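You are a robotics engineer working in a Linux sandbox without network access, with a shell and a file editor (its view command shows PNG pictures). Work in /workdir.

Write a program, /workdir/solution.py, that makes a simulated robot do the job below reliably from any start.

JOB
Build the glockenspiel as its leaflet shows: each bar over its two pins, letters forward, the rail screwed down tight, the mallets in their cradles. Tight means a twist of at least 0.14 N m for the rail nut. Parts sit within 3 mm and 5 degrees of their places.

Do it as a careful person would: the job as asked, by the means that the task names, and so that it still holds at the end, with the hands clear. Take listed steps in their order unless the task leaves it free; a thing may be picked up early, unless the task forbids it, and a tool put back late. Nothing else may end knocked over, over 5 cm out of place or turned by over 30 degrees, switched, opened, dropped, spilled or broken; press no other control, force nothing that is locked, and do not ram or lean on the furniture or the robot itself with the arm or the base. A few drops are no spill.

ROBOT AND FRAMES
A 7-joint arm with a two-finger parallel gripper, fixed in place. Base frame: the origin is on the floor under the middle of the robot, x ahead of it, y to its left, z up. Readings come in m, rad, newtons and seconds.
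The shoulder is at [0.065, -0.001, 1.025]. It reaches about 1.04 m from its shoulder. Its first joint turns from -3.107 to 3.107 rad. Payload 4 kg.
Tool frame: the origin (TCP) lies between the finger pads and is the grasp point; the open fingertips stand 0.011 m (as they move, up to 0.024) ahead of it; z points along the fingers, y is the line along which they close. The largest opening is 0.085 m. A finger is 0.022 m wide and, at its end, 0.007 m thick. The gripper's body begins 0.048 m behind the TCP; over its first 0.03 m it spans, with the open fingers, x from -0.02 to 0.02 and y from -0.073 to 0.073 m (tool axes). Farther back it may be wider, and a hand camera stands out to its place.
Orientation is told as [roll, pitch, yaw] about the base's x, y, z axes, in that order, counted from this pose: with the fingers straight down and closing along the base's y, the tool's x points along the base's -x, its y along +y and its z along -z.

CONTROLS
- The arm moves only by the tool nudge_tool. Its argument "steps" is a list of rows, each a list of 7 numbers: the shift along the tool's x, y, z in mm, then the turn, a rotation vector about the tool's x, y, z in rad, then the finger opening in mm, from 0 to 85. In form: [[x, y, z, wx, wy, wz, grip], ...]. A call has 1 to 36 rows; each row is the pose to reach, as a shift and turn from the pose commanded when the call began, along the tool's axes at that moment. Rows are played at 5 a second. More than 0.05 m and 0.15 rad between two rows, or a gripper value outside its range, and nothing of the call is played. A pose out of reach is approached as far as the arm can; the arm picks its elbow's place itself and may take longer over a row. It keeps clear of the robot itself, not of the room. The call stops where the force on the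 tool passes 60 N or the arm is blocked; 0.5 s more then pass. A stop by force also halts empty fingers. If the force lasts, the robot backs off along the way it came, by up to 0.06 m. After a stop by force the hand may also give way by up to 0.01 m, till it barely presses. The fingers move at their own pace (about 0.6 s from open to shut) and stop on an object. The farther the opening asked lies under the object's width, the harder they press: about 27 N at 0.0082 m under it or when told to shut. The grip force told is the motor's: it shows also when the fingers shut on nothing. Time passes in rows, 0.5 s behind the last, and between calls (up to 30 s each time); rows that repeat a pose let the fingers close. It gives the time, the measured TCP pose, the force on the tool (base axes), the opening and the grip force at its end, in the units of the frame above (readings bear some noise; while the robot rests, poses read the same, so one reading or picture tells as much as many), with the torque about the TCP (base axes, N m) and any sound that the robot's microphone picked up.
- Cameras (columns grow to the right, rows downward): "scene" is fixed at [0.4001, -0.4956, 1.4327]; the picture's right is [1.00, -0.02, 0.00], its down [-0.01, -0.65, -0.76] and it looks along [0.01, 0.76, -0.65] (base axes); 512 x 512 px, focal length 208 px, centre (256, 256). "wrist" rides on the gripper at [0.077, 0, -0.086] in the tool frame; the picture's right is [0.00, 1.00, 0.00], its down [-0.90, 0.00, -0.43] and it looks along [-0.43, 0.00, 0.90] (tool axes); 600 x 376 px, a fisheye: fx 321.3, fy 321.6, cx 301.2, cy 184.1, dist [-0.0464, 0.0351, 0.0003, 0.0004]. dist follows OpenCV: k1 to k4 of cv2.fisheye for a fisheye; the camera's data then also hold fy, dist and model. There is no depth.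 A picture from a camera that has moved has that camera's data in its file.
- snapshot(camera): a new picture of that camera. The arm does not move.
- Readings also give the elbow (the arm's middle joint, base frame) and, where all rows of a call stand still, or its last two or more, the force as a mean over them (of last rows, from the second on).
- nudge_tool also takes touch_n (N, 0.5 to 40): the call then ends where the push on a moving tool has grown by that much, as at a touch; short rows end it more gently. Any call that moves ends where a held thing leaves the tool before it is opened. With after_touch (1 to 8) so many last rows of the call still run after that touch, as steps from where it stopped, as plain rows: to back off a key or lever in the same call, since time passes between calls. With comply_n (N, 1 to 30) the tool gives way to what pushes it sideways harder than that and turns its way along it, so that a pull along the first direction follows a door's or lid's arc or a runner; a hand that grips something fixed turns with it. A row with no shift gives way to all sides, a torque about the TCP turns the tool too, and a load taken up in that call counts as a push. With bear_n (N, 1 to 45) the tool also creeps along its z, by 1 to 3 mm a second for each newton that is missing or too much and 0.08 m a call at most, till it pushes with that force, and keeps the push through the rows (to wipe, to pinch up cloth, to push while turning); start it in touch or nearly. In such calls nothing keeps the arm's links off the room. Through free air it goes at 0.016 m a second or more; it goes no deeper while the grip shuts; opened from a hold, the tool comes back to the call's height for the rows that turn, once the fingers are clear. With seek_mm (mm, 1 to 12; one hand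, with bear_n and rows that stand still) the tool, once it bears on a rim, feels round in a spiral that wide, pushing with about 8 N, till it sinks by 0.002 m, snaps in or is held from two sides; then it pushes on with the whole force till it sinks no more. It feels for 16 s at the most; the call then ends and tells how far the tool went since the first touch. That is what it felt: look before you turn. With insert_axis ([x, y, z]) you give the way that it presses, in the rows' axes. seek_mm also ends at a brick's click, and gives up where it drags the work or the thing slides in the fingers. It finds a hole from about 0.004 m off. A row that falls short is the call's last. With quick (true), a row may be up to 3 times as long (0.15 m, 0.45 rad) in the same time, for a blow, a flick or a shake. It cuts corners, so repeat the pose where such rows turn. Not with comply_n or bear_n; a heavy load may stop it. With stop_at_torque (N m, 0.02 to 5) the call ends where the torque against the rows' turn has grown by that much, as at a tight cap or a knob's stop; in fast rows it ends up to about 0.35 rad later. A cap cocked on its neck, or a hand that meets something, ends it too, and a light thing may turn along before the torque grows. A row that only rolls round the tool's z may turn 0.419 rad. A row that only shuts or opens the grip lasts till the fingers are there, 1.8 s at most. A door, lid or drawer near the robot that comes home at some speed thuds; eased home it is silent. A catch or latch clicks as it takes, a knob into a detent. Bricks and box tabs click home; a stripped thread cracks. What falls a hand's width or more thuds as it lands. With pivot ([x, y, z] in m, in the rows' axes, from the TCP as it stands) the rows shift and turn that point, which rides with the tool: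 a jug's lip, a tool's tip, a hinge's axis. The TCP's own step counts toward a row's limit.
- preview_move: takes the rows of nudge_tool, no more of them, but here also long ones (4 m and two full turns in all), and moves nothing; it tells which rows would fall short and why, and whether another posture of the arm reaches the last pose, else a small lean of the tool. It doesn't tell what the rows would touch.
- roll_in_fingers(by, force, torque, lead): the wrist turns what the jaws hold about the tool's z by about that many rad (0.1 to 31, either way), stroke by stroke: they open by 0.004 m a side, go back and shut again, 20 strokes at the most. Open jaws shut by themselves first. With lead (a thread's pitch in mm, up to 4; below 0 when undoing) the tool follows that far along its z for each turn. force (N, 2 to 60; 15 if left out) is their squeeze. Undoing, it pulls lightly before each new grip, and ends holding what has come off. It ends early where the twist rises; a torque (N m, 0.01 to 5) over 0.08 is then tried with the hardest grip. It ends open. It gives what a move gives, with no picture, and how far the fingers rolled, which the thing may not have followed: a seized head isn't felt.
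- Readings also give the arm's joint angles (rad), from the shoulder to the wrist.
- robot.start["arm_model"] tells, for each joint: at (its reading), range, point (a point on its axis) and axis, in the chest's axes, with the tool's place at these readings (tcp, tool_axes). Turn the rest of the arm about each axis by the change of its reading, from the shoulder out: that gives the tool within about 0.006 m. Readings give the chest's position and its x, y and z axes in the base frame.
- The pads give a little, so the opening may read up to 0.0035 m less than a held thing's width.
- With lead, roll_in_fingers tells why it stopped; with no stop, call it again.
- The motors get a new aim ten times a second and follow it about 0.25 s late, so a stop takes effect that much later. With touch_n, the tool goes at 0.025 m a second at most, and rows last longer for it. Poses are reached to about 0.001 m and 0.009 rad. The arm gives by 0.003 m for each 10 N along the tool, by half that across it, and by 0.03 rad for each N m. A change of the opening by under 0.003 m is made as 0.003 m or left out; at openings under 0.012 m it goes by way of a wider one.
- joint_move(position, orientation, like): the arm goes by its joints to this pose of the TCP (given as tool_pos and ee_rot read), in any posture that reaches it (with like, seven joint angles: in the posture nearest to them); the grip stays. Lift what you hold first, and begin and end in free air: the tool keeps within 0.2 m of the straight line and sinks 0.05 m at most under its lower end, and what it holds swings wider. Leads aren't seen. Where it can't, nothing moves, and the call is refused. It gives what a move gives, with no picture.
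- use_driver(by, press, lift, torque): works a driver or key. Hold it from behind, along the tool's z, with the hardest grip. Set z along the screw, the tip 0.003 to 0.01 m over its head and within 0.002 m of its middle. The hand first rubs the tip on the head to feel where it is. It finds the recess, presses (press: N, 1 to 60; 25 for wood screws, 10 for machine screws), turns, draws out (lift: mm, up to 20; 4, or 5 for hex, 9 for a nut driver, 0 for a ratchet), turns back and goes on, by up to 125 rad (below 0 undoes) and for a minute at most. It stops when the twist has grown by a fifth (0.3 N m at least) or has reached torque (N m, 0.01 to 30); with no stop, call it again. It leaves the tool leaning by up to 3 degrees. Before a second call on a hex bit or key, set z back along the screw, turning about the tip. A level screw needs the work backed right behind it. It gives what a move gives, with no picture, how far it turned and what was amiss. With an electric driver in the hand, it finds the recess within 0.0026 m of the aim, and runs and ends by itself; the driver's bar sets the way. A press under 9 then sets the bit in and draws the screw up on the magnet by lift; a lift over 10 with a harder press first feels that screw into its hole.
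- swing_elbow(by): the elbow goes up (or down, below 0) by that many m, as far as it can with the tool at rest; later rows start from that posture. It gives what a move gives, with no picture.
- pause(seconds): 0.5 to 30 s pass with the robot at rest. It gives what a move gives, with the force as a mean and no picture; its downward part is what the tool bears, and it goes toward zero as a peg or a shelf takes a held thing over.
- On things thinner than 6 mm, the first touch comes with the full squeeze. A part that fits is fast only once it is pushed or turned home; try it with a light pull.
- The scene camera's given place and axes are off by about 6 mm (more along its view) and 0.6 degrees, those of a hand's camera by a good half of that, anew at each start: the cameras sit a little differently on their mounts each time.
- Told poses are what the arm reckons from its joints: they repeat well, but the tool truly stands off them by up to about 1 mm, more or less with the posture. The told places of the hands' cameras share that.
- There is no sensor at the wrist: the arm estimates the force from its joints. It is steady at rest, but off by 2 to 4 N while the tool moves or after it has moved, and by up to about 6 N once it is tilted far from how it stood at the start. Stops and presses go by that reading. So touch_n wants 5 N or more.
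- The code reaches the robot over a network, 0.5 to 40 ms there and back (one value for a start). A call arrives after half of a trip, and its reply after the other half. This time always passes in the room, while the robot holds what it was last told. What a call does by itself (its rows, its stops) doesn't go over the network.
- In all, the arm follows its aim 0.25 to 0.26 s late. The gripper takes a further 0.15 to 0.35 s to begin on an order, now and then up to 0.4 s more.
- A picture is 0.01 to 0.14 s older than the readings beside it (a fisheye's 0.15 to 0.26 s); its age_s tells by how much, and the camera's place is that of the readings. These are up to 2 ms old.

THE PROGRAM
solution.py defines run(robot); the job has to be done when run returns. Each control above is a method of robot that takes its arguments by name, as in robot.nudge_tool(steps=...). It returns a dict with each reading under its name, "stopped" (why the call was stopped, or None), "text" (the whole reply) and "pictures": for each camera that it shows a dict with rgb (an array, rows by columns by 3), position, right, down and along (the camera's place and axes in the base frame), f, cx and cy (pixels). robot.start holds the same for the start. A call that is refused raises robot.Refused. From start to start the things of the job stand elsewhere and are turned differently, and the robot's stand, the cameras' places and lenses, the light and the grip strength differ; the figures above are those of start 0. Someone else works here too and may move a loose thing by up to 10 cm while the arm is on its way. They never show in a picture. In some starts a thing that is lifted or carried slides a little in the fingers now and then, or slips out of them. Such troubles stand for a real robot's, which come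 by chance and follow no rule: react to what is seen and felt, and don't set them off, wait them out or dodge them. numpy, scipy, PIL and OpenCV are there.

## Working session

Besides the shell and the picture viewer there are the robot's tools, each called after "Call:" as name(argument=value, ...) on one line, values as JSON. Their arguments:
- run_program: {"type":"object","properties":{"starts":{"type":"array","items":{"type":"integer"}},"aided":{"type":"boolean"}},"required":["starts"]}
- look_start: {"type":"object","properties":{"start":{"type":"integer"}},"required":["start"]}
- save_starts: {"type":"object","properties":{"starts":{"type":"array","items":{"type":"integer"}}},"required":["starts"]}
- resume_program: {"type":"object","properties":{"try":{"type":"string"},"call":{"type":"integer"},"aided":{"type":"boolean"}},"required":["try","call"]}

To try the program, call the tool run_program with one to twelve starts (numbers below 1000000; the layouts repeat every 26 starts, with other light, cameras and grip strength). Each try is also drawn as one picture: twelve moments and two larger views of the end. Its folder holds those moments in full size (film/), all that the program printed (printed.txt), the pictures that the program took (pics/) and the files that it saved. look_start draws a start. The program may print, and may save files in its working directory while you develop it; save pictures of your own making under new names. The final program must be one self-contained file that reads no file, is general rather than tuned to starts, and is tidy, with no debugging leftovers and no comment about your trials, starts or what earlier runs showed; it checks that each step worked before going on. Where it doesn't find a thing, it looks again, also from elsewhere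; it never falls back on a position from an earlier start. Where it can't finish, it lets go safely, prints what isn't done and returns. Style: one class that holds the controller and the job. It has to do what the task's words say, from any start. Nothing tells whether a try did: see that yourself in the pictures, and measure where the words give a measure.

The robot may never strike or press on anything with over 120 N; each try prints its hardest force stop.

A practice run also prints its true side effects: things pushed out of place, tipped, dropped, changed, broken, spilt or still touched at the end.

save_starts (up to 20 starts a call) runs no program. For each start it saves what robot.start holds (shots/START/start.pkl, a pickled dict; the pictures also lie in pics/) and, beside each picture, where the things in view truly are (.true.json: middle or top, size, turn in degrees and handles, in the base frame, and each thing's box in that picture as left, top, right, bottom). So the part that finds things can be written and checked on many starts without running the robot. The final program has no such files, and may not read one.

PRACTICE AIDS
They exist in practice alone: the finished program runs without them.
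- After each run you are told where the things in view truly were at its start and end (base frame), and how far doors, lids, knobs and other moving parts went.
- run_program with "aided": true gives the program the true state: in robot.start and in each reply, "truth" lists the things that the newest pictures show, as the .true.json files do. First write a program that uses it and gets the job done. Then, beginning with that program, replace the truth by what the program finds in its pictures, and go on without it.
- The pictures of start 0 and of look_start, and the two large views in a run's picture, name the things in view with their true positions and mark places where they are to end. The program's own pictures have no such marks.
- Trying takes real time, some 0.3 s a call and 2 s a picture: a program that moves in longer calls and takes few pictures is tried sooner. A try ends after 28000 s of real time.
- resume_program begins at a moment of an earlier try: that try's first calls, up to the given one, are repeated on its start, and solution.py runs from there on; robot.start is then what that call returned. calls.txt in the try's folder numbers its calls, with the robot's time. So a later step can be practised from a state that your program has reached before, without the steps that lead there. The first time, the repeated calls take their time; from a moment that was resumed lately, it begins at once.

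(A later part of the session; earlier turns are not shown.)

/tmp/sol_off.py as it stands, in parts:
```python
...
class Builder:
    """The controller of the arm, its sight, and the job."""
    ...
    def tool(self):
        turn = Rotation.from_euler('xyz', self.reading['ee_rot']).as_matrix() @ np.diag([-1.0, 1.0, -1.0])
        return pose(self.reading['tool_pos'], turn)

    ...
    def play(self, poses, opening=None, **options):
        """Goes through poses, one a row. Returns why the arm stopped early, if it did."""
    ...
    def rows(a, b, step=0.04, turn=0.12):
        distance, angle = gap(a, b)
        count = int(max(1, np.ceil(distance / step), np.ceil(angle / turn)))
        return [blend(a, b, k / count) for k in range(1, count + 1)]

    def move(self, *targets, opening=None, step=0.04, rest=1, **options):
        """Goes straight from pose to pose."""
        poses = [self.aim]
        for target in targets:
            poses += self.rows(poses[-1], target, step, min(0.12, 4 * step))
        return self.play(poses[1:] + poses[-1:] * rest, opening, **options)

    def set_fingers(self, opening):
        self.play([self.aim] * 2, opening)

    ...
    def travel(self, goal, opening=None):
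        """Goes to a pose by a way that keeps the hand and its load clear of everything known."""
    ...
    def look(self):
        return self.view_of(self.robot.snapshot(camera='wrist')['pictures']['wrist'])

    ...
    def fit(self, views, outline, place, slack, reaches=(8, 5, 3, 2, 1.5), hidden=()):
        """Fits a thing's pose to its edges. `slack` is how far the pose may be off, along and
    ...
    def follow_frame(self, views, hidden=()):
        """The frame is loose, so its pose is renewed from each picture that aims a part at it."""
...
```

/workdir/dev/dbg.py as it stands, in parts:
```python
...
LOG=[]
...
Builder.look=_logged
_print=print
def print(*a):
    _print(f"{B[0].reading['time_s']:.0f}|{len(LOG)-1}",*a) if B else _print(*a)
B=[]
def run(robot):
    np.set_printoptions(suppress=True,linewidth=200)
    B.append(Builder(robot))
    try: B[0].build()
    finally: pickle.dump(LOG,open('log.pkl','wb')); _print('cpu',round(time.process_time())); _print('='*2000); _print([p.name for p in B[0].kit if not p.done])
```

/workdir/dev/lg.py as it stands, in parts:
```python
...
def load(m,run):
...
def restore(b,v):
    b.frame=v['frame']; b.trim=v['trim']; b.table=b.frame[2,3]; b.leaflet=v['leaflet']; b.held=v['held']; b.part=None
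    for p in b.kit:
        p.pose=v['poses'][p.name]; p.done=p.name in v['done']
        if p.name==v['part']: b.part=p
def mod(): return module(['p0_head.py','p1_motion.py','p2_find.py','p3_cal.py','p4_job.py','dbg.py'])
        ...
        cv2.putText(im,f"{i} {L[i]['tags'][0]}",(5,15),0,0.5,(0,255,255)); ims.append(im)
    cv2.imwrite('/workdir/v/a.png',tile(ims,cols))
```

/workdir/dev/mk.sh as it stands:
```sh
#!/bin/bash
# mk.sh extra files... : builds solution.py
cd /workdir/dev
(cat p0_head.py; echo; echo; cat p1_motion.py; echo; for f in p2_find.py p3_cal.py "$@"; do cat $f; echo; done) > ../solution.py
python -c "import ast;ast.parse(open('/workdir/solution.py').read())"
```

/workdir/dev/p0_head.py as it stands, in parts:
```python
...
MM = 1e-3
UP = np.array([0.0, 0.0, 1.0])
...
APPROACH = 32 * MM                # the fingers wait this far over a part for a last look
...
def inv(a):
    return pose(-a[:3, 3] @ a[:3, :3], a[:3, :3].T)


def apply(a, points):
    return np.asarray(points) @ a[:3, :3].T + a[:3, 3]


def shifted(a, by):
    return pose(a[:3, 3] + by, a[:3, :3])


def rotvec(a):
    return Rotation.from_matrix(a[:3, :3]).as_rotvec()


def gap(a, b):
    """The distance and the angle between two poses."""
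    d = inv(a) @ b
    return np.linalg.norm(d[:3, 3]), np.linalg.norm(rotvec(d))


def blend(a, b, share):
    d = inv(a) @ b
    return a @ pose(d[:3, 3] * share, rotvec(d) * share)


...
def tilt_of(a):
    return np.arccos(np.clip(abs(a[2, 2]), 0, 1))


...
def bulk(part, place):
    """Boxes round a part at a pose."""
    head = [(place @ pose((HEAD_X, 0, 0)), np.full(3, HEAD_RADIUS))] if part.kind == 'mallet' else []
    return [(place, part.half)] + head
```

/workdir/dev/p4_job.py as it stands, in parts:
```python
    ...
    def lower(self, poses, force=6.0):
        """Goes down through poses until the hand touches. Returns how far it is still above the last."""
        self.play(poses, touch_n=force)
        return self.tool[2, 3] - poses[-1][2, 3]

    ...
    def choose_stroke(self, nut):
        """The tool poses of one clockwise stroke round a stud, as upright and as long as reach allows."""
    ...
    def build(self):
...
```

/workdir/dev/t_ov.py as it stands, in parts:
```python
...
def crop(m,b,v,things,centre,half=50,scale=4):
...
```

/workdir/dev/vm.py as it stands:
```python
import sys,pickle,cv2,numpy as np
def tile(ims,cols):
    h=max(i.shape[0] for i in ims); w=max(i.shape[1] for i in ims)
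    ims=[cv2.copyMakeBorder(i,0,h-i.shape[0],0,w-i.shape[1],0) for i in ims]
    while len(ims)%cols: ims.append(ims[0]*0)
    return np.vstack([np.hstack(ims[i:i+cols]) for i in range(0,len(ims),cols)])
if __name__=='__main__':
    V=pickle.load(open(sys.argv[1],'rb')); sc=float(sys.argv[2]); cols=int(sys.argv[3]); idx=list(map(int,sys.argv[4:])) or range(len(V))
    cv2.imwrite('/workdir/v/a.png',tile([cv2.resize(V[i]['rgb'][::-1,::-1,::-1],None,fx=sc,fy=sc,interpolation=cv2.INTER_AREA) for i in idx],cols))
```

```bash
cd /workdir/dev && python - <<'E'
s=open('dbg.py').read()
s=s[:s.index("_print=print")]+'''_print=print
OUT=open('dev.txt','w')
def print(*a):
    _print(f"{B[0].reading['time_s']:.0f}|{len(LOG)-1}",*a,file=OUT,flush=True) if B else _print(*a)
B=[]
def run(robot):
    np.set_printoptions(suppress=True,linewidth=200)
    B.append(Builder(robot))
    try: B[0].build()
    finally: pickle.dump(LOG,open('log.pkl','wb')); _print('left',[p.name for p in B[0].kit if not p.done])
def resumed(robot,run,i):
    np.set_printoptions(suppress=True,linewidth=200)
    s=int(run.split('start')[-1]); st=pickle.load(open(f'/workdir/shots/{s%26}/start.pkl','rb'))
    robot.start.setdefault('arm_model',st['arm_model'])
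    b=Builder(robot); B.append(b); v=pickle.load(open(f'/workdir/runs/{run}/log.pkl','rb'))[i]
    b.frame=v['frame']; b.trim=v['trim']; b.table=b.frame[2,3]; b.leaflet=v['leaflet']; b.held=v['held']
    for p in b.kit:
        p.pose=v['poses'][p.name]; p.done=p.name in v['done']
        if p.name==v['part']: b.part=p; b.opening=max(0,p.width-9*MM)
    return b
'''
s=s.replace("OUT=open('dev.txt','w')","OUT=open('dev.txt','w') if __name__!='sol_off' else None")
open('dbg.py','w').write(s)
E
grep -E "mallet" ../runs/023_start1/printed.txt | cut -c1-150 | head -5;  grep -E "mallet" ../runs/023_start10/printed.txt | cut -c1-150 | head -5; sed -n '/rear mallet seen/,$p' ../runs/023_start4/printed.txt | cut -c1-130 | head -12;  sed -n '/front mallet seen/,$p' ../runs/023_start6/printed.txt | cut -c1-130 | head -14; grep "blue bar seen" ../runs/023_start7/printed.txt | head -2 | cut -c1-130
```

```text
841|75 rear mallet seen [283.39 121.13  19.  ] [-0.   0.   0.1] None tool [323.24 109.85  66.6 ] [-145.68    0.4     0.33] 0.02
852|79 rear mallet seen [283.49 121.57  19.  ] [ 0.   -0.    0.11] None tool [322.82 109.7   66.8 ] [-145.79    0.4    -0.07] 0.02
864|83 rear mallet seen [283.44 121.83  19.  ] [ 0.   -0.    0.08] None tool [323.94 110.01  66.6 ] [-145.74   -0.52    0.04] 0.02
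876|87 rear mallet seen [283.66 121.68  19.  ] [0.   0.   0.11] None tool [323.16 110.06  67.3 ] [-145.68    0.11    0.33] 0.02
884|90 The rear mallet: it does not look as it should.
979|70 rear mallet seen [279.16 114.33  19.  ] [-0.    0.   -0.33] 0.7027522935779816 tool [320.53 105.85  67.75] [-154.22    0.52    0.16] 0.02
1010|75 front mallet seen [-309.49   90.9    19.  ] [ 0.  -0.   0.4] 0.4760416666666667 tool [-269.45   91.     69.35] [179.89  -0.11   0.32] 0.02
1023|79 front mallet seen [-309.22   90.82   19.  ] [0.   0.   0.39] 0.5479166666666667 tool [-269.1    91.07   68.35] [180.    -0.52   0.43] 0.02
1035|83 front mallet seen [-308.97   90.56   19.  ] [0.  0.  0.4] 0.5479166666666667 tool [-269.17   90.86   70.15] [-179.77   -0.23    0.43] 0.02
1047|87 front mallet seen [-309.45   90.86   19.  ] [0.   0.   0.39] 0.5479166666666667 tool [-268.96   90.79   70.15] [179.89   0.23   0.15] 0.02
964|120 rear mallet seen [320.67  41.6   19.  ] [-0.    0.   -6.38] 0.566996699669967 tool [359.8   29.41  68.39] [-154.1     0.57
976|124 rear mallet seen [320.9   41.76  19.  ] [-0.   -0.   -6.39] 0.706060606060606 tool [359.06  29.04  67.79] [-154.27    0.11
981|124    gripped 0.0068 36.8 [-0.05  0.19  0.24] [ 0.11 -0.12  0.27] -0.3
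986|125    hold [-0.2  -0.28  0.34] [0.   0.65 0.04] 0.94 1
986|125    frame [-0.09 -0.04 -0.29] [0.01 0.01 0.04] 0.9
988|126    hold [ 0.04 -0.32  0.57] [0.   0.3  0.17] 0.96 1
988|126    frame [-0.11 -0.01 -0.17] [-0.    0.01  0.01] 0.88
991|126    sink 0.2 [-0.3  -0.29  1.37] [-0.11  0.27  0.07] 
1004|128    frame [ 0.45 -0.07 -0.94] [-0.    0.06 -0.08] 0.91
1004|128    sits [-1.53  0.6   3.97] [-0.03  3.49 -0.89] 0.84
1004|128 The rear mallet: it does not sit in its place.
1008|129 rear mallet seen [ -1.31 -65.43  32.22] [0.04 5.32 0.  ] 0.5453125 tool [ 39.71 -64.58  76.59] [179.71   3.72  -0.96] 0.0
982|91 front mallet seen [-303.45   58.26   19.  ] [0.   0.   0.75] 0.7909722222222223 tool [-263.66   58.8    70.62] [-179.66    
986|91    gripped 0.0068 20.8 [ 0.11 -0.03 -0.37] [ 0.11 -0.11 -0.13] 0.4
993|92    hold [-0.19 -0.01  0.74] [0.   0.89 0.02] 0.95 1
993|92    frame [-0.15  0.14 -0.07] [-0.    0.01 -0.06] 0.83
995|93    hold [0.04 0.03 0.52] [0.   0.17 0.  ] 0.98 1
995|93    frame [ 0.1  -0.3   0.15] [-0.01 -0.    0.1 ] 0.9
998|93    sink 1.1 [0.28 0.39 2.16] [ 0.24  0.15 -0.13] 
1011|95    frame [ 0.25  0.15 -0.27] [-0.    0.01 -0.07] 0.94
1011|95    sits [-0.16  0.29  1.39] [-0.01  2.29 -0.56] 0.9
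1011|95 The front mallet: it does not sit in its place.
1015|96 front mallet seen [ -0.28 -91.13  28.24] [ 0.01  2.88 -0.05] 0.4067708333333333 tool [ 41.   -91.75  75.12] [180.     2.18
1028|100 front mallet seen [ -0.18 -91.18  25.21] [-0.    0.79 -0.02] 0.956989247311828 tool [ 39.8  -91.86  74.22] [180.    -1.38
1032|100    gripped 0.0068 20.5 [-0.04 -0.01 -0.01] [-0.17  0.16 -0.13] 0.1
1035|101    hold [0.07 0.01 0.97] [ 0.   -0.31  0.03] 0.95 1
173|38 blue bar seen [-211.2   -71.28   17.5 ] [-0.  -0.  91.2] 0.2 tool [-210.89  -69.31   72.79] [-179.77    0.11   91.22] 0.038
180|42 blue bar seen [-210.8   -71.37   17.5 ] [ 0.   -0.   91.19] 0.2 tool [-211.13  -69.94   71.49] [-179.89    0.23   91.05] 0.
```

```bash
cd /workdir/dev && python - <<'E'
from lg import *
from vm import tile
m=mod(); ims=[]
for run,i in (('023_start1',75),('023_start10',75),('023_start4',127),('023_start4',128),('023_start4',129),('023_start7',38)):
    b,L=load(m,run); im=(255*(L[i]['image'][...,::-1]/255)**0.7).astype(np.uint8).copy(); cv2.putText(im,f"{run} {i}",(5,15),0,0.5,(0,255,255)); ims.append(im)
    if run=='023_start4': print([(t['centre'],t['tilt'],t['foot_top_z']) for t in L[i]['truth'] if t['name']=='mallet'])
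cv2.imwrite('/workdir/v/a.png',tile(ims,3))
E
```

```text
[([0.388, 0.609, 0.744], 9, [0.733, 0.755]), ([0.496, 0.274, 0.751], 27, [0.738, 0.764])]
[([0.388, 0.609, 0.744], 9, [0.733, 0.755]), ([0.496, 0.274, 0.751], 27, [0.738, 0.764])]
[([0.388, 0.609, 0.744], 9, [0.733, 0.755]), ([0.496, 0.274, 0.751], 27, [0.738, 0.764])]
```

View /workdir/v/a.png

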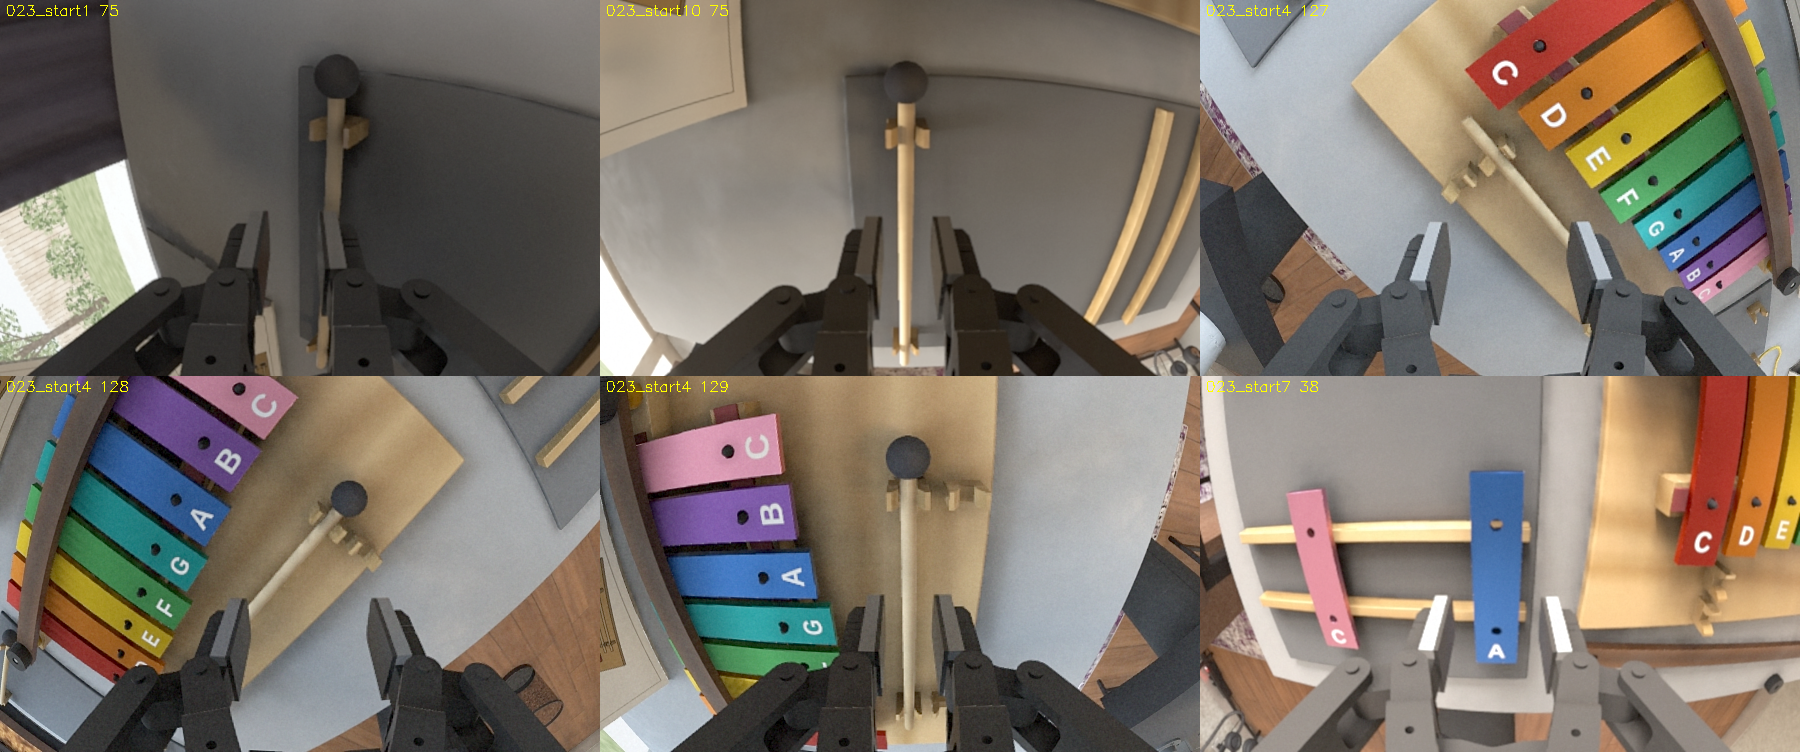

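```bash
cd /workdir/dev && python - <<'E'
from t_ov import *
m=mod(); ims=[]
for run,i,name,seat in (('023_start10',75,'front mallet',0),('023_start4',129,'rear mallet',1),('023_start4',127,'rear mallet',1),('023_start10',121,'front mallet',1)):
    b,L=load(m,run); v=L[i]; restore(b,v); p=[p for p in b.kit if p.name==name][0]
    place=b.follow_frame([v])@p.seat if seat else p.pose
    place,sh=b.fit([v],p.outline,place,(3,2,0,0,0,20)); print(sh)
    for x in (-0.088,0,0.09): ims.append(crop(m,b,v,[(p.outline,place)],m.apply(place,(x,0,0)),36,4))
cv2.imwrite('/workdir/v/a.png',tile(ims,6))
E
```

```text
0.8515625
   frame [-0.25  0.16 -0.19] [0.01 0.01 0.14] 0.93
0.8671875
   frame [ 0.7   0.43 -0.36] [ 0.02 -0.03  0.02] 0.96
0.82
   frame [ 0.02 -0.01  0.04] [-0.    0.01  0.  ] 0.88
0.7285714285714285
```

View /workdir/v/a.png

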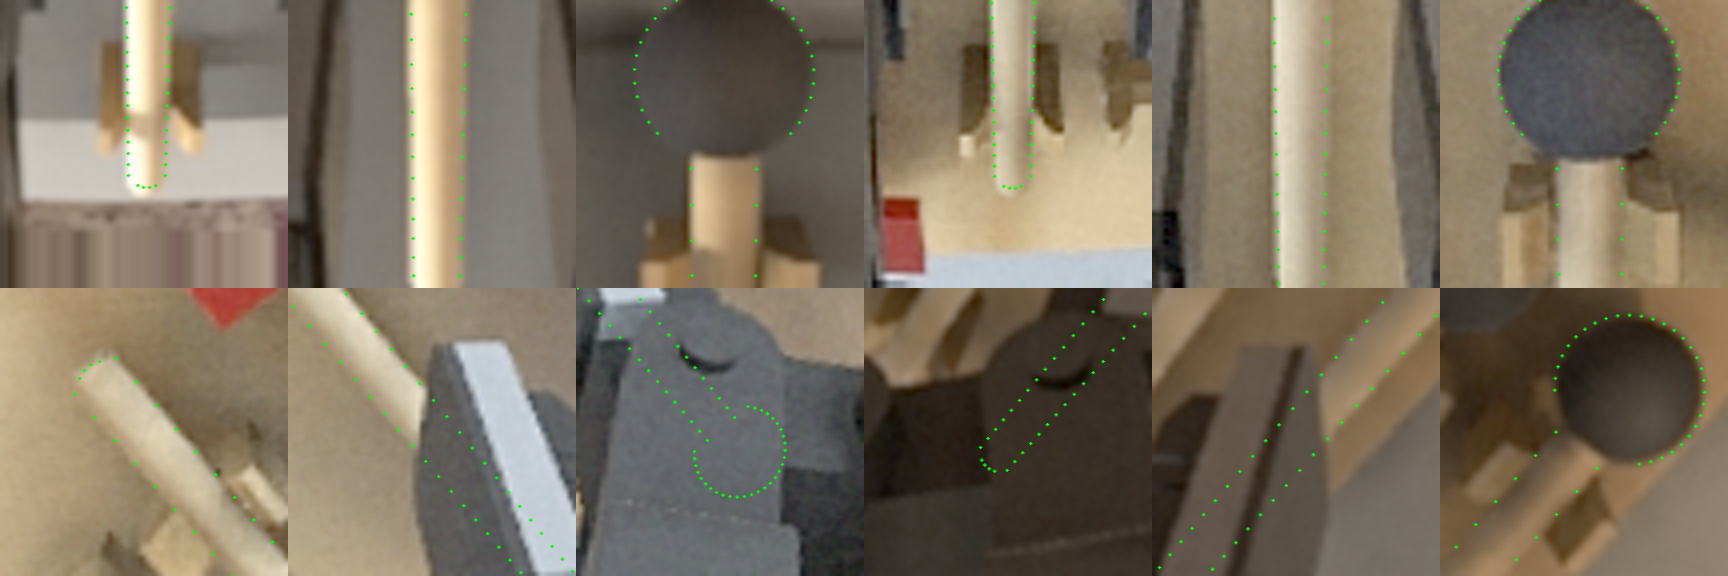

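```bash
cd /workdir && for s in 10 3 8; do echo == $s; grep -B1 -E "screw|SHORT" runs/023_start$s/printed.txt | cut -c1-100; grep -n snapshot runs/023_start$s/calls.txt | awk -F'[: ]' '{print NR-1": call "$2" @"$3}' | sed -n '59,61p;67,69p' | tr '\n' ';'; echo; done; grep -h "gripped" runs/023_start{10,3,8}/printed.txt | awk '{printf "%s ",$4}'
```

```text
== 10
298|59    sits [0.28 0.98 0.67] [0.14 0.36 0.  ] 0.9
610|59    screw 2.2 8.2 [18, 18, 18, 18, 14, 18, 18, 18, 18, 18, 18, 18, 18, 18, 18, 18, 18, 18, 5, 
--
645|67    sits [0.34 1.17 2.38] [ 2.43 -0.8   0.02] 0.79
969|67    screw 2.2 8.8 [18, 18, 18, 18, 18, 18, 18, 18, 18, 18, 18, 18, 18, 18, 18, 18, 18, 11, 5, 
58: call 180 @290.3;59: call 184 @297.8;60: call 301 @613.4;66: call 317 @638.0;67: call 321 @645.4;68: call 442 @971.9;
== 3
297|59    sits [0.27 0.49 0.4 ] [1.02 0.37 0.01] 0.86
566|59    screw 1.6 6.2 [13, 13, 13, 13, 13, 13, 13, 13, 13, 13, 13, 13, 13, 4, 13, 13, 13, 13, 13, 
--
605|67    sits [-0.03  0.05 -0.93] [ 1.16 -1.07 -0.01] 0.83
856|67 SHORT 0.007 0.016 [ 0.25  1.27 -0.55  0.56  0.3   1.18  0.8 ] None 0.705
58: call 180 @289.2;59: call 184 @296.7;60: call 297 @568.7;66: call 313 @597.9;67: call 317 @605.4;68: call 427 @859.2;
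== 8
308|59    sits [0.26 1.55 2.08] [4.05 1.46 0.04] 0.79
450|59    screw 1.8 3.6 [14, 14, 14, 14, 14, 14, 1, 14, 14, 14, 14, 14, 4, 8, 7]
--
486|67    sits [ 0.27 -0.31  0.92] [-3.55 -2.56  0.01] 0.79
743|67    screw 1.5 6.0 [12, 12, 12, 12, 12, 12, 12, 12, 12, 12, 12, 12, 12, 12, 12, 10, 12, 12, 12,
58: call 181 @300.1;59: call 185 @307.6;60: call 250 @452.9;66: call 266 @478.1;67: call 270 @485.5;68: call 387 @746.0;
17.5 20.4 16.2 16.7 16.7 16.6 17.3 16.3 18.3 20.4 20.8 20.9 20.7 24.9 20.6 25.3 21.0 25.4 21.1 20.5 20.5 22.9 25.5 25.8 25.6 25.3 21.4 20.6 25.4 20.5 25.3 20.6 23.4 25.6 21.7 26.4 25.1 
```

```bash
cd /workdir/dev && cat > exp9.py <<'E'
def run(robot):
    tr,i,name=open('/workdir/dev/case.txt').read().strip().split(','); b=resumed(robot,tr,int(i)); nut=[p for p in b.kit if p.name==name][0]
    b.follow_frame([b.look()],bulk(nut,b.frame@nut.seat))
    stroke,angle=b.choose_stroke(nut); c=apply(b.frame,nut.seat[:3,3])
    def truth():
        T=b.reading.get('truth') or []
        n=min([t for t in T if t['name']=='rail nut'],key=lambda t:np.linalg.norm(np.array(t['centre'])-c),default=None)
        return (n['yaw'],np.round((np.array(n['centre'])-c)*1e3).astype(int).tolist()) if n else None
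    def tq():
        r=b.reading; F=np.array(r.get('mean force',r['ft_force']) if 0 else r['ft_force']); T=np.array(r['ft_torque'])
        return T[2], (T+np.cross(b.tool[:3,3]-c,F))[2], F
    b.travel(shifted(stroke[0],APPROACH*UP),0.03); b.lower(b.rows(b.aim,stroke[0],0.004)+stroke[:1])
    print('lean',tilt_of(stroke[0]),angle,len(stroke),list(b.reading.keys()))
    turned=0; k=0
    while k<24:
        short=turned>5.3*2*np.pi
        S=stroke[len(stroke)//2-2:len(stroke)//2+3] if short else stroke
        k+=short
        b.move(S[0],opening=0.029,rest=0) if gap(b.aim,S[0])[1]>0.01 else 0
        b.set_fingers(0.0 if k%2 else 0.013); t0=tq(); g=b.reading['gripper_force'],b.reading['width']
        b.play(S[1:]+S[-1:]*2); t1=tq(); e=inv(S[-1])@b.tool
        b.set_fingers(0.029); t2=tq()
        turned+=angle*(len(S)-1)/(len(stroke)-1)
        print(f'{turned/6.283:.2f} g{g} T {t0[0]:.2f} {t1[0]:.2f} {t2[0]:.2f} d {t1[0]-t2[0]:.2f} {t1[1]-t2[1]:.2f} dF {np.round(t1[2]-t2[2],0)} e {np.round(e[:3,3]*1e3,1)} {np.round(rotvec(e)[2],3)}',truth())
        b.play(S[-2::-1])
    print(b.reading['text'][:900])
E
./mk.sh p4_job.py dbg.py exp9.py; echo "023_start3,67,right nut" > case.txt
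```

```text
(no output)
```

Call:
resume_program(try="023_start3", call=317, aided=true)

```text
start 3: the program ran to its end; ended at 966 s after 184 calls; force stops 0; side effects: none; picture: runs/024_start3/film.png
truly, at the start (base frame, m): glockenspiel frame middle [0.598, 0.407, 0.756], turned -50.0 degrees; tone bar middle [0.354, 0.538, 0.742], turned -44.0 degrees; tone bar middle [0.788, 0.056, 0.742], turned -42.0 degrees; tone bar middle [0.672, 0.161, 0.742], turned -42.0 degrees; tone bar middle [0.28, 0.611, 0.742], turned -44.0 degrees; tone bar middle [0.711, 0.126, 0.742], turned -42.0 degrees; tone bar middle [0.391, 0.501, 0.742], turned -44.0 degrees; tone bar middle [0.75, 0.091, 0.742], turned -42.0 degrees; tone bar middle [0.317, 0.574, 0.742], turned -44.0 degrees; keeper rail middle [0.479, 0.284, 0.729], turned -45.0 degrees; mallet middle [0.464, 0.682, 0.744], turned -44.0 degrees; mallet middle [0.854, 0.24, 0.744], turned -42.0 degrees; rail nut middle [0.366, 0.667, 0.736], turned 82.0 degrees; rail nut middle [0.517, 0.195, 0.731], turned -135.0 degrees; parts rest middle [0.77, 0.153, 0.738], turned -42.0 degrees; patch lead middle [0.863, -0.072, 0.728]
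truly, at the end (base frame, m): glockenspiel frame middle [0.587, 0.403, 0.756], turned -54.0 degrees; tone bar middle [0.546, 0.507, 0.759], turned -55.0 degrees; tone bar middle [0.566, 0.483, 0.759], turned -54.0 degrees; tone bar middle [0.585, 0.458, 0.759], turned -54.0 degrees; tone bar middle [0.604, 0.435, 0.759], turned -54.0 degrees; tone bar middle [0.624, 0.411, 0.759], turned -54.0 degrees; tone bar middle [0.643, 0.387, 0.759], turned -54.0 degrees; tone bar middle [0.663, 0.363, 0.759], turned -54.0 degrees; tone bar middle [0.681, 0.338, 0.759], turned -54.0 degrees; keeper rail middle [0.641, 0.443, 0.772], turned -55.0 degrees; mallet middle [0.464, 0.682, 0.744], turned -44.0 degrees; mallet middle [0.854, 0.24, 0.744], turned -42.0 degrees; rail nut middle [0.557, 0.561, 0.782], turned 35.0 degrees; rail nut middle [0.727, 0.324, 0.782], turned -169.0 degrees; parts rest middle [0.77, 0.153, 0.738], turned -42.0 degrees; glockenspiel leaflet middle [0.792, 0.565, 0.858], turned -46.0 degrees
truly, parts that move: c six piano key turns from 0 (shut) to 3 (open) degrees: -0 at the start, -0 to -0 on the way, -0 at the end
```

```bash
cd /workdir; cat $(ls -d runs/* | tail -1)/dev.txt | cut -d' ' -f2-
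```

```text
   frame [ 0.15 -0.04 -0.16] [-0.01  0.03 -0.01] 0.98
lean 0.3000000000000001 1.6 14 ['stopped', 'text', 'time_s', 'tool_pos', 'ee_rot', 'ft_force', 'ft_torque', 'width', 'gripper_force', 'joint angles', 'elbow', "joints allow a turn about the tool's z of", 'chest position', 'chest axes', 'truth', 'pictures']
0.25 g(25.7, 0.0211) T -0.01 0.12 0.09 d 0.03 0.03 dF [-1. -1.  0.] e [-0.8  0.3  0.4] -0.005 (121.0, [0, 0, 6])
0.51 g(25.3, 0.0209) T 0.03 0.01 0.00 d 0.01 0.01 dF [ 3. -1.  1.] e [-0.2  0.5  0.7] 0.001 (28.0, [0, 0, 5])
0.76 g(25.3, 0.0204) T -0.04 -0.04 0.04 d -0.08 -0.08 dF [-1. -1. -1.] e [-0.5  0.9  0.8] 0.001 (-64.0, [-1, -1, 5])
1.02 g(26.0, 0.0204) T 0.05 -0.18 -0.04 d -0.14 -0.14 dF [-1. -0. -1.] e [-0.5  1.1  1.1] -0.001 (-155.0, [-1, -1, 5])
1.27 g(25.5, 0.0204) T -0.12 -0.10 -0.24 d 0.14 0.15 dF [ 2. -2. -1.] e [-0.2  1.7  0.7] 0.003 (114.0, [-1, -1, 5])
1.53 g(25.5, 0.0209) T -0.25 0.02 -0.17 d 0.19 0.20 dF [ 2. -3. -0.] e [0.2 1.7 0.7] 0.006 (23.0, [-1, -1, 4])
1.78 g(25.4, 0.0209) T -0.14 -0.06 -0.10 d 0.04 0.05 dF [ 2. -3. -1.] e [0.4 2.1 1.1] 0.006 (-67.0, [-2, -2, 4])
2.04 g(25.3, 0.0204) T -0.06 0.07 -0.12 d 0.19 0.20 dF [ 3. -3. -1.] e [0.6 2.6 1.2] 0.006 (-156.0, [-2, -2, 4])
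2.29 g(26.3, 0.0204) T -0.16 -0.15 -0.18 d 0.03 0.04 dF [ 2. -3.  1.] e [0.3 2.9 1.2] 0.008 (114.0, [-2, -2, 4])
2.55 g(25.5, 0.0204) T -0.32 0.05 -0.17 d 0.22 0.23 dF [ 1. -2.  1.] e [0.9 3.4 1. ] 0.007 (24.0, [-2, -2, 3])
2.80 g(25.4, 0.0209) T -0.10 -0.04 0.00 d -0.04 -0.03 dF [ 3. -1.  0.] e [0.1 3.2 0.2] 0.008 (-67.0, [-2, -2, 3])
3.06 g(25.7, 0.0204) T -0.11 -0.26 -0.28 d 0.02 0.03 dF [ 2. -3.  1.] e [0.2 3.2 1. ] 0.004 (-156.0, [-3, -3, 3])
3.31 g(25.2, 0.0204) T -0.14 -0.18 -0.18 d 0.00 0.02 dF [ 4. -3. -1.] e [0.5 3.5 0.7] 0.008 (113.0, [-3, -3, 3])
3.57 g(25.8, 0.0204) T -0.10 -0.12 -0.21 d 0.09 0.10 dF [ 2. -4.  1.] e [-0.2  3.5  1.3] 0.002 (24.0, [-3, -2, 2])
3.82 g(26.0, 0.0204) T -0.03 -0.06 -0.07 d 0.01 0.02 dF [ 4. -1.  2.] e [ 0.9  3.3 -0.3] 0.006 (-66.0, [-3, -2, 2])
4.07 g(25.4, 0.0204) T -0.16 -0.17 -0.16 d -0.01 0.01 dF [ 3. -3. -0.] e [-0.4  3.2  0.7] 0.004 (-156.0, [-3, -2, 2])
4.33 g(25.9, 0.0204) T -0.04 -0.07 -0.07 d 0.00 0.01 dF [ 0. -2.  1.] e [-0.5  3.5  0.2] 0.004 (113.0, [-3, -2, 2])
4.58 g(25.9, 0.0204) T -0.09 -0.15 -0.01 d -0.14 -0.13 dF [ 3. -2.  0.] e [-0.1  3.7  0.9] 0.008 (24.0, [-3, -3, 1])
4.84 g(25.3, 0.0204) T -0.11 -0.13 -0.16 d 0.03 0.04 dF [ 2. -2. -0.] e [-0.1  4.   0.8] 0.006 (-67.0, [-3, -3, 1])
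5.09 g(25.1, 0.0209) T -0.03 0.05 -0.17 d 0.22 0.23 dF [ 2. -3.  1.] e [0.1 4.  0.3] 0.004 (-157.0, [-3, -3, 1])
5.35 g(25.1, 0.0204) T -0.05 -0.33 -0.28 d -0.05 -0.04 dF [ 1. -2.  0.] e [-0.1  4.1  0.7] 0.008 (114.0, [-3, -3, 1])
5.43 g(25.8, 0.0216) T -0.12 -0.04 -0.03 d -0.01 0.00 dF [ 2. -2. -0.] e [-1.7  2.5 -0.9] 0.0 (86.0, [-3, -3, 1])
5.50 g(25.5, 0.0204) T -0.06 -0.07 -0.07 d 0.00 0.01 dF [-0. -4. -1.] e [-1.7  2.6 -0.4] -0.001 (56.0, [-3, -3, 0])
5.58 g(25.6, 0.0221) T -0.12 -0.04 -0.08 d 0.04 0.05 dF [ 3. -2.  0.] e [-1.5  2.8 -0.3] -0.005 (27.0, [-3, -3, 0])
5.66 g(25.2, 0.0211) T -0.11 0.12 0.00 d 0.12 0.14 dF [ 2. -3.  1.] e [-1.3  2.9 -0.5] -0.001 (0.0, [-3, -3, 0])
5.74 g(25.7, 0.0211) T -0.17 -0.19 -0.10 d -0.09 -0.08 dF [ 2. -3. -0.] e [-1.3  3.2 -0.5] 0.002 (-30.0, [-3, -4, 0])
5.82 g(25.5, 0.0221) T -0.04 -0.04 -0.08 d 0.04 0.05 dF [ 0. -4. -0.] e [-1.4  3.3 -1.1] 0.002 (-59.0, [-3, -4, 0])
5.90 g(25.4, 0.0209) T 0.09 -0.13 -0.21 d 0.08 0.09 dF [ 2. -2.  2.] e [-0.5  3.5 -0.9] 0.003 (-84.0, [-3, -4, 0])
5.97 g(21.6, 0.0216) T -0.03 -0.03 -0.15 d 0.12 0.14 dF [ 2. -4.  1.] e [-1.3  3.3 -0.6] 0.001 (-113.0, [-3, -4, 0])
6.05 g(25.5, 0.0216) T -0.12 -0.11 -0.10 d -0.01 0.00 dF [ 2. -3. -0.] e [-0.7  3.3 -0.9] -0.001 (-140.0, [-3, -4, 0])
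6.13 g(25.4, 0.0204) T 0.04 -0.09 -0.26 d 0.17 0.18 dF [ 2. -1. -1.] e [-0.3  3.2 -1.6] -0.01 (-165.0, [-4, -4, 0])
6.21 g(25.9, 0.0221) T -0.08 0.24 -0.10 d 0.34 0.36 dF [ 4. -2.  0.] e [ 0.3  3.3 -1.3] -0.008 (-166.0, [-4, -4, 0])
6.29 g(21.7, 0.0221) T -0.15 0.12 -0.06 d 0.18 0.19 dF [ 2. -4.  1.] e [ 0.3  3.6 -1.5] -0.011 (-166.0, [-4, -4, 0])
6.37 g(25.8, 0.0221) T -0.12 0.08 -0.11 d 0.19 0.20 dF [ 4. -3.  0.] e [ 0.6  3.6 -1.2] -0.008 (-166.0, [-4, -4, 0])
6.44 g(22.1, 0.0221) T -0.17 0.11 -0.12 d 0.23 0.25 dF [ 3. -4.  0.] e [-0.   3.7 -1.7] -0.006 (-166.0, [-4, -4, 0])
6.52 g(25.9, 0.0221) T -0.13 0.02 -0.19 d 0.21 0.23 dF [ 4. -4. -0.] e [ 0.5  4.3 -1.4] -0.001 (-167.0, [-5, -5, 0])
6.60 g(21.1, 0.0221) T -0.03 0.11 0.00 d 0.11 0.13 dF [ 4. -3. -0.] e [ 1.1  4.6 -1.5] -0.001 (-167.0, [-9, -6, 0])
6.68 g(25.8, 0.0175) T -0.14 -0.23 -0.29 d 0.06 0.07 dF [ 6. -1.  1.] e [ 3.3  2.2 -4.2] 0.006 (-168.0, [-13, -10, 0])
6.76 g(0.1, 0.0113) T -0.02 -0.24 -0.25 d 0.01 0.02 dF [ 4. -0.  2.] e [ 3.3  2.4 -1.5] 0.001 (-168.0, [-14, -10, 0])
6.84 g(16.1, 0.0) T -0.07 -0.07 -0.15 d 0.08 0.08 dF [1. 0. 0.] e [ 2.1  1.9 -0.9] 0.001 (-169.0, [-14, -11, 0])
6.91 g(0.1, 0.0127) T -0.23 -0.15 -0.15 d 0.00 0.01 dF [ 1. -2. -2.] e [ 2.5  1.5 -0.8] 0.006 (-169.0, [-15, -12, 0])
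6.99 g(19.6, 0.0) T 0.16 -0.16 -0.04 d -0.12 -0.12 dF [-1.  1. -1.] e [ 1.2 -0.2 -0.4] -0.003 (-169.0, [-16, -14, 0])
7.07 g(0.1, 0.0127) T -0.08 -0.10 -0.11 d 0.01 0.01 dF [-1.  0. -0.] e [ 0.4 -0.5 -0.9] 0.001 (-169.0, [-16, -14, 0])
7.15 g(21.1, 0.0) T -0.16 -0.04 -0.11 d 0.07 0.07 dF [-0.  0. -0.] e [ 0.1 -0.3 -0.4] -0.001 (-169.0, [-16, -14, 0])
7.23 g(0.1, 0.0127) T -0.04 -0.29 -0.30 d 0.01 0.01 dF [ 0. -0.  0.] e [ 0.7 -0.  -0.3] -0.003 (-169.0, [-16, -14, 0])
time_s: 965.8
[0.7419, 0.3373, 0.8054]
[0.004, 0.302, -2.498]
[-0.7, -0.2, 0.1]
[0.13, -0.15, -0.22]
0.0288
0.1
angles: [0.346, 1.127, -0.264, 0.815, 0.222, 0.923, 0.11]
[0.4188, 0.123, 1.207]
allow a turn about the tool's z of: [3.491, -3.142]
position: [0.0, -0.0, 1.0248]
axes: [[1.0, 0.0, 0.0], [0.0, 1.0, 0.0], [0.0, 0.0, 1.0]]
```

```bash
cd /workdir/dev && cat > exp9.py <<'E'
def run(robot):
    tr,i,name=open('/workdir/dev/case.txt').read().strip().split(','); b=resumed(robot,tr,int(i)); nut=[p for p in b.kit if p.name==name][0]
    b.follow_frame([b.look()],bulk(nut,b.frame@nut.seat))
    stroke,angle=b.choose_stroke(nut); c=apply(b.frame,nut.seat[:3,3])
    def truth():
        T=b.reading.get('truth') or []
        n=min([t for t in T if t['name']=='rail nut'],key=lambda t:np.linalg.norm(np.array(t['centre'])-c),default=None)
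        return (n['yaw'],np.round((np.array(n['centre'])-c)*1e3).astype(int).tolist()) if n else None
    def tq(n):
        out=[b.reading['ft_torque'][2]]
        for _ in range(n): b.reading=robot.pause(seconds=0.5); out.append(b.reading['ft_torque'][2])
        return np.array(out)
    b.travel(shifted(stroke[0],APPROACH*UP),0.03); b.lower(b.rows(b.aim,stroke[0],0.004)+stroke[:1])
    print('lean',tilt_of(stroke[0]),angle,len(stroke))
    turned=0; k=0
    while k<20:
        short=turned>5.5*2*np.pi
        S=stroke[len(stroke)//2-2:len(stroke)//2+3] if short else stroke
        k+=short
        b.move(S[0],opening=0.029,rest=1) if gap(b.aim,S[0])[1]>0.1 else 0
        e0=b.tool[:3,3]-S[0][:3,3]; b.aim=blend(b.aim,b.tool,0.6); b.play(S[:1]*2); e1=b.tool[:3,3]-S[0][:3,3]
        b.set_fingers(0.0); g=b.reading['gripper_force'],b.reading['width']; e2=b.tool[:3,3]-S[0][:3,3]
        b.play(S[1:]+S[-1:]*2); t1=tq(3*short); e=b.tool[:3,3]-S[-1][:3,3]; w=b.reading['width']
        b.set_fingers(0.029); t2=tq(3*short)
        turned+=angle*(len(S)-1)/(len(stroke)-1)
        if short: print(f'{turned/6.283:.2f} {g} {w} T {t1} {t2} d {t1.mean()-t2.mean():.2f}',truth())
        else: print(f'{turned/6.283:.2f}',*[np.round(x*1e3,1) for x in (e0,e1,e2,e)],truth())
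        b.play(S[-2::-1])
E
./mk.sh p4_job.py dbg.py exp9.py
```

```text
(no output)
```

Call:
resume_program(try="023_start3", call=317, aided=true)

```text
start 3: the program ran to its end; ended at 1103 s after 334 calls; force stops 0; side effects: none; picture: runs/025_start3/film.png
truly, at the start (base frame, m): glockenspiel frame middle [0.598, 0.407, 0.756], turned -50.0 degrees; tone bar middle [0.354, 0.538, 0.742], turned -44.0 degrees; tone bar middle [0.788, 0.056, 0.742], turned -42.0 degrees; tone bar middle [0.672, 0.161, 0.742], turned -42.0 degrees; tone bar middle [0.28, 0.611, 0.742], turned -44.0 degrees; tone bar middle [0.711, 0.126, 0.742], turned -42.0 degrees; tone bar middle [0.391, 0.501, 0.742], turned -44.0 degrees; tone bar middle [0.75, 0.091, 0.742], turned -42.0 degrees; tone bar middle [0.317, 0.574, 0.742], turned -44.0 degrees; keeper rail middle [0.479, 0.284, 0.729], turned -45.0 degrees; mallet middle [0.464, 0.682, 0.744], turned -44.0 degrees; mallet middle [0.854, 0.24, 0.744], turned -42.0 degrees; rail nut middle [0.366, 0.667, 0.736], turned 82.0 degrees; rail nut middle [0.517, 0.195, 0.731], turned -135.0 degrees; parts rest middle [0.77, 0.153, 0.738], turned -42.0 degrees; patch lead middle [0.863, -0.072, 0.728]
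truly, at the end (base frame, m): glockenspiel frame middle [0.597, 0.407, 0.756], turned -50.0 degrees; tone bar middle [0.548, 0.508, 0.759], turned -51.0 degrees; tone bar middle [0.571, 0.485, 0.759], turned -51.0 degrees; tone bar middle [0.591, 0.462, 0.759], turned -51.0 degrees; tone bar middle [0.612, 0.44, 0.759], turned -50.0 degrees; tone bar middle [0.633, 0.417, 0.759], turned -50.0 degrees; tone bar middle [0.654, 0.395, 0.759], turned -50.0 degrees; tone bar middle [0.675, 0.372, 0.759], turned -50.0 degrees; tone bar middle [0.696, 0.349, 0.759], turned -50.0 degrees; keeper rail middle [0.649, 0.451, 0.772], turned -51.0 degrees; mallet middle [0.464, 0.682, 0.744], turned -44.0 degrees; mallet middle [0.854, 0.24, 0.744], turned -42.0 degrees; rail nut middle [0.556, 0.563, 0.782], turned 39.0 degrees; rail nut middle [0.742, 0.338, 0.782], turned -170.0 degrees; parts rest middle [0.77, 0.153, 0.738], turned -42.0 degrees; glockenspiel leaflet middle [0.792, 0.565, 0.858], turned -46.0 degrees
```

```bash
cd /workdir; cat $(ls -d runs/* | tail -1)/dev.txt | cut -d' ' -f2- | sed 's/  */ /g'
```

```text
 frame [ 0.08 0.36 -0.14] [-0.02 0.05 -0.02] 0.98
lean 0.3000000000000001 1.6 14
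0.25 [ 0.1 -0.3 -0.7] [ 0.2 -0.3 -0.3] [ 0.3 -0.4 -0.2] [ 0.2 0.3 -0.4] (123.0, [0, 0, 6])
0.51 [ 0.1 -0.1 0.7] [-0.1 -0.5 -0.2] [ 0.2 -0.6 0. ] [ 0. 0.1 -0.3] (28.0, [0, 0, 5])
0.76 [ 0.2 -0.1 -0.4] [-0.6 -0.2 -1. ] [-0. -0.6 -0.2] [-0.5 0. -0.5] (-64.0, [0, -1, 5])
1.02 [-0.9 -0.3 0.3] [-0.1 0.5 -1.1] [ 0.4 0.4 -0.9] [ 0.3 -0.8 -1.2] (-155.0, [0, -1, 5])
1.27 [ 0.4 -0.2 0. ] [-0.1 0. -0.5] [-0. 0. -0.3] [-0.1 -0.6 -0.7] (114.0, [0, -1, 5])
1.53 [-0.1 0.1 -0.8] [-0.1 0. 0.3] [ 0.1 -0.1 0.5] [ 0.3 -1. 0. ] (25.0, [-1, -1, 4])
1.78 [-0.9 -0.4 0.1] [ 0.5 0.1 -0.3] [ 0.4 0.2 -0.3] [ 0.9 -1.2 -0.5] (-66.0, [-1, -1, 4])
2.04 [ 0.1 -0.3 0.5] [ 0.3 -0.3 -0.8] [ 0.4 0.9 -0.9] [ 1.1 -1.6 -1. ] (-156.0, [-1, -2, 4])
2.29 [ 0.5 0.3 -0.3] [ 0.4 0.2 -0.8] [-0.2 -0.2 0. ] [ 0.2 -1.3 -0.4] (114.0, [-1, -2, 4])
2.55 [-0.5 0. 0. ] [-0.2 0. -0.5] [-0.2 0. -0.3] [ 0.3 -1.7 -0.7] (24.0, [-1, -2, 3])
2.80 [ 0.5 -0.1 0.2] [-0.2 0.6 -0.2] [-0.1 0. -0.2] [ 0.7 -2.3 -0.5] (-66.0, [-1, -2, 3])
3.06 [-0.1 0. -0.4] [-0. 0.1 -0.3] [-0.2 0.2 -0.2] [ 0.9 -2.5 -0.5] (-156.0, [-1, -2, 3])
3.31 [-0.8 -0.3 -0.3] [0.3 0.2 0. ] [ 0.1 0.4 -0.1] [ 1.1 -2.6 -0.2] (114.0, [-1, -2, 3])
3.57 [-0.2 0. 0.7] [-0.5 0.2 0.1] [-0.4 0.5 -1.1] [ 1.6 -1.6 -0.3] (24.0, [-1, -1, 2])
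3.82 [-0.2 -0.4 -0.8] [0.3 0.3 0. ] [-0.1 0.4 0. ] [ 0.3 -1. -0.2] (-66.0, [-1, -1, 2])
4.07 [ 0.1 -0.1 0.8] [-0.1 -0.3 -0.5] [-0.5 -0.4 -1. ] [ 0.1 -0.3 -1.2] (-156.0, [0, 0, 2])
4.33 [-0.1 0.1 -0.1] [-0.4 0.3 -0.5] [-0.2 0.1 -0.2] [-0.2 -0.2 -0.4] (114.0, [-1, -1, 2])
4.58 [-0.1 0.3 -0.2] [-0. -0.2 -0.5] [-0.2 0. -0.3] [ 0. -0.2 -0.6] (24.0, [-1, -1, 1])
4.84 [-0.1 -0.2 0.3] [-0.4 -0.1 -0.2] [-0.2 -0.1 -0.1] [-0.3 -0.4 -0.2] (-66.0, [-1, -1, 1])
5.09 [-0.2 0.2 -0.8] [-0.2 0.2 -0.7] [-0.2 0.2 -0.4] [-0.2 -0.4 -0.5] (-156.0, [-1, -1, 1])
5.35 [ 0.3 -0.3 0.7] [-0.6 0.2 -0.5] [-0.2 0.1 -1. ] [ 0.1 -0.5 -1.2] (114.0, [-1, -1, 1])
5.60 [-0.3 -0.5 -0.5] [-0.7 -0.2 -0.8] [-0.4 -0.4 0.1] [-0.4 -0.5 -0.2] (25.0, [-1, -1, 0])
5.68 (26.0, 0.0216) 0.0216 T [-0.14 -0.13 -0.14 -0.13] [-0.01 -0.02 -0.02 -0.03] d -0.12 (-3.0, [-1, -1, 0])
5.76 (26.2, 0.0209) 0.0204 T [-0.19 -0.2 -0.17 -0.18] [-0.26 -0.26 -0.26 -0.26] d 0.08 (-34.0, [-1, 0, 0])
5.84 (25.7, 0.0221) 0.0221 T [-0.11 -0.13 -0.13 -0.12] [-0.13 -0.12 -0.13 -0.13] d 0.01 (-62.0, [-1, 0, 0])
5.92 (26.0, 0.0211) 0.0209 T [-0.18 -0.21 -0.19 -0.19] [-0.07 -0.07 -0.07 -0.07] d -0.12 (-84.0, [-1, -1, 0])
5.99 (25.9, 0.0216) 0.0216 T [-0.13 -0.14 -0.13 -0.12] [0.03 0.03 0.03 0.03] d -0.16 (-113.0, [-1, -1, 0])
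6.07 (25.8, 0.0216) 0.0216 T [-0.11 -0.11 -0.1 -0.11] [-0.01 -0.01 -0.01 -0.01] d -0.10 (-140.0, [-1, -1, 0])
6.15 (25.8, 0.0209) 0.0211 T [ 0.06 -0.04 -0.04 -0.16] [-0.13 -0.12 -0.13 -0.13] d 0.08 (-165.0, [-1, -1, 0])
6.23 (26.2, 0.0221) 0.0209 T [ 0.06 0.02 0.01 -0.07] [-0.15 -0.15 -0.15 -0.15] d 0.15 (-166.0, [-1, -1, 0])
6.31 (26.0, 0.0221) 0.0209 T [0.14 0.12 0.12 0.17] [-0.09 -0.1 -0.1 -0.1 ] d 0.24 (-166.0, [-1, -1, 0])
6.39 (25.5, 0.0221) 0.0209 T [0.27 0.18 0.05 0.06] [-0.1 -0.1 -0.1 -0.09] d 0.24 (-167.0, [-1, -1, 0])
6.46 (25.7, 0.0221) 0.0209 T [0.08 0.1 0. 0.11] [-0.03 -0.02 -0.02 -0.03] d 0.10 (-167.0, [-1, -1, 0])
6.54 (26.0, 0.0221) 0.0209 T [-0.06 0.03 0. -0.1 ] [-0.11 -0.12 -0.12 -0.12] d 0.08 (-168.0, [-1, -1, 0])
6.62 (25.5, 0.0221) 0.0209 T [0.18 0.08 0.1 0.07] [-0.11 -0.11 -0.11 -0.11] d 0.22 (-168.0, [-1, -1, 0])
6.70 (25.8, 0.0221) 0.0209 T [0.14 0.02 0.05 0. ] [-0.24 -0.25 -0.24 -0.25] d 0.30 (-169.0, [-1, -1, 0])
6.78 (25.9, 0.0221) 0.0204 T [-0.07 -0.04 -0.2 -0.16] [-0.29 -0.3 -0.29 -0.29] d 0.17 (-169.0, [-1, -1, 0])
6.86 (25.4, 0.0221) 0.0204 T [ 0.14 0.05 0.07 -0.08] [-0.11 -0.11 -0.11 -0.1 ] d 0.15 (-169.0, [-1, -1, 0])
6.93 (26.2, 0.0221) 0.0204 T [ 0.08 0.02 0. -0.1 ] [-0.14 -0.15 -0.15 -0.15] d 0.15 (-170.0, [-1, -1, 0])
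7.01 (26.5, 0.0221) 0.0204 T [-0.05 -0.03 -0.03 -0.02] [-0.15 -0.14 -0.15 -0.15] d 0.12 (-170.0, [-1, -1, 0])
7.09 (25.7, 0.0221) 0.0204 T [-0.03 -0.27 -0.12 -0.26] [-0.14 -0.14 -0.13 -0.14] d -0.03 (-170.0, [-1, -1, 0])
7.17 (26.0, 0.0221) 0.0204 T [-0.01 0.03 -0.11 0. ] [-0.21 -0.21 -0.22 -0.22] d 0.19 (-170.0, [-1, -1, 0])
```

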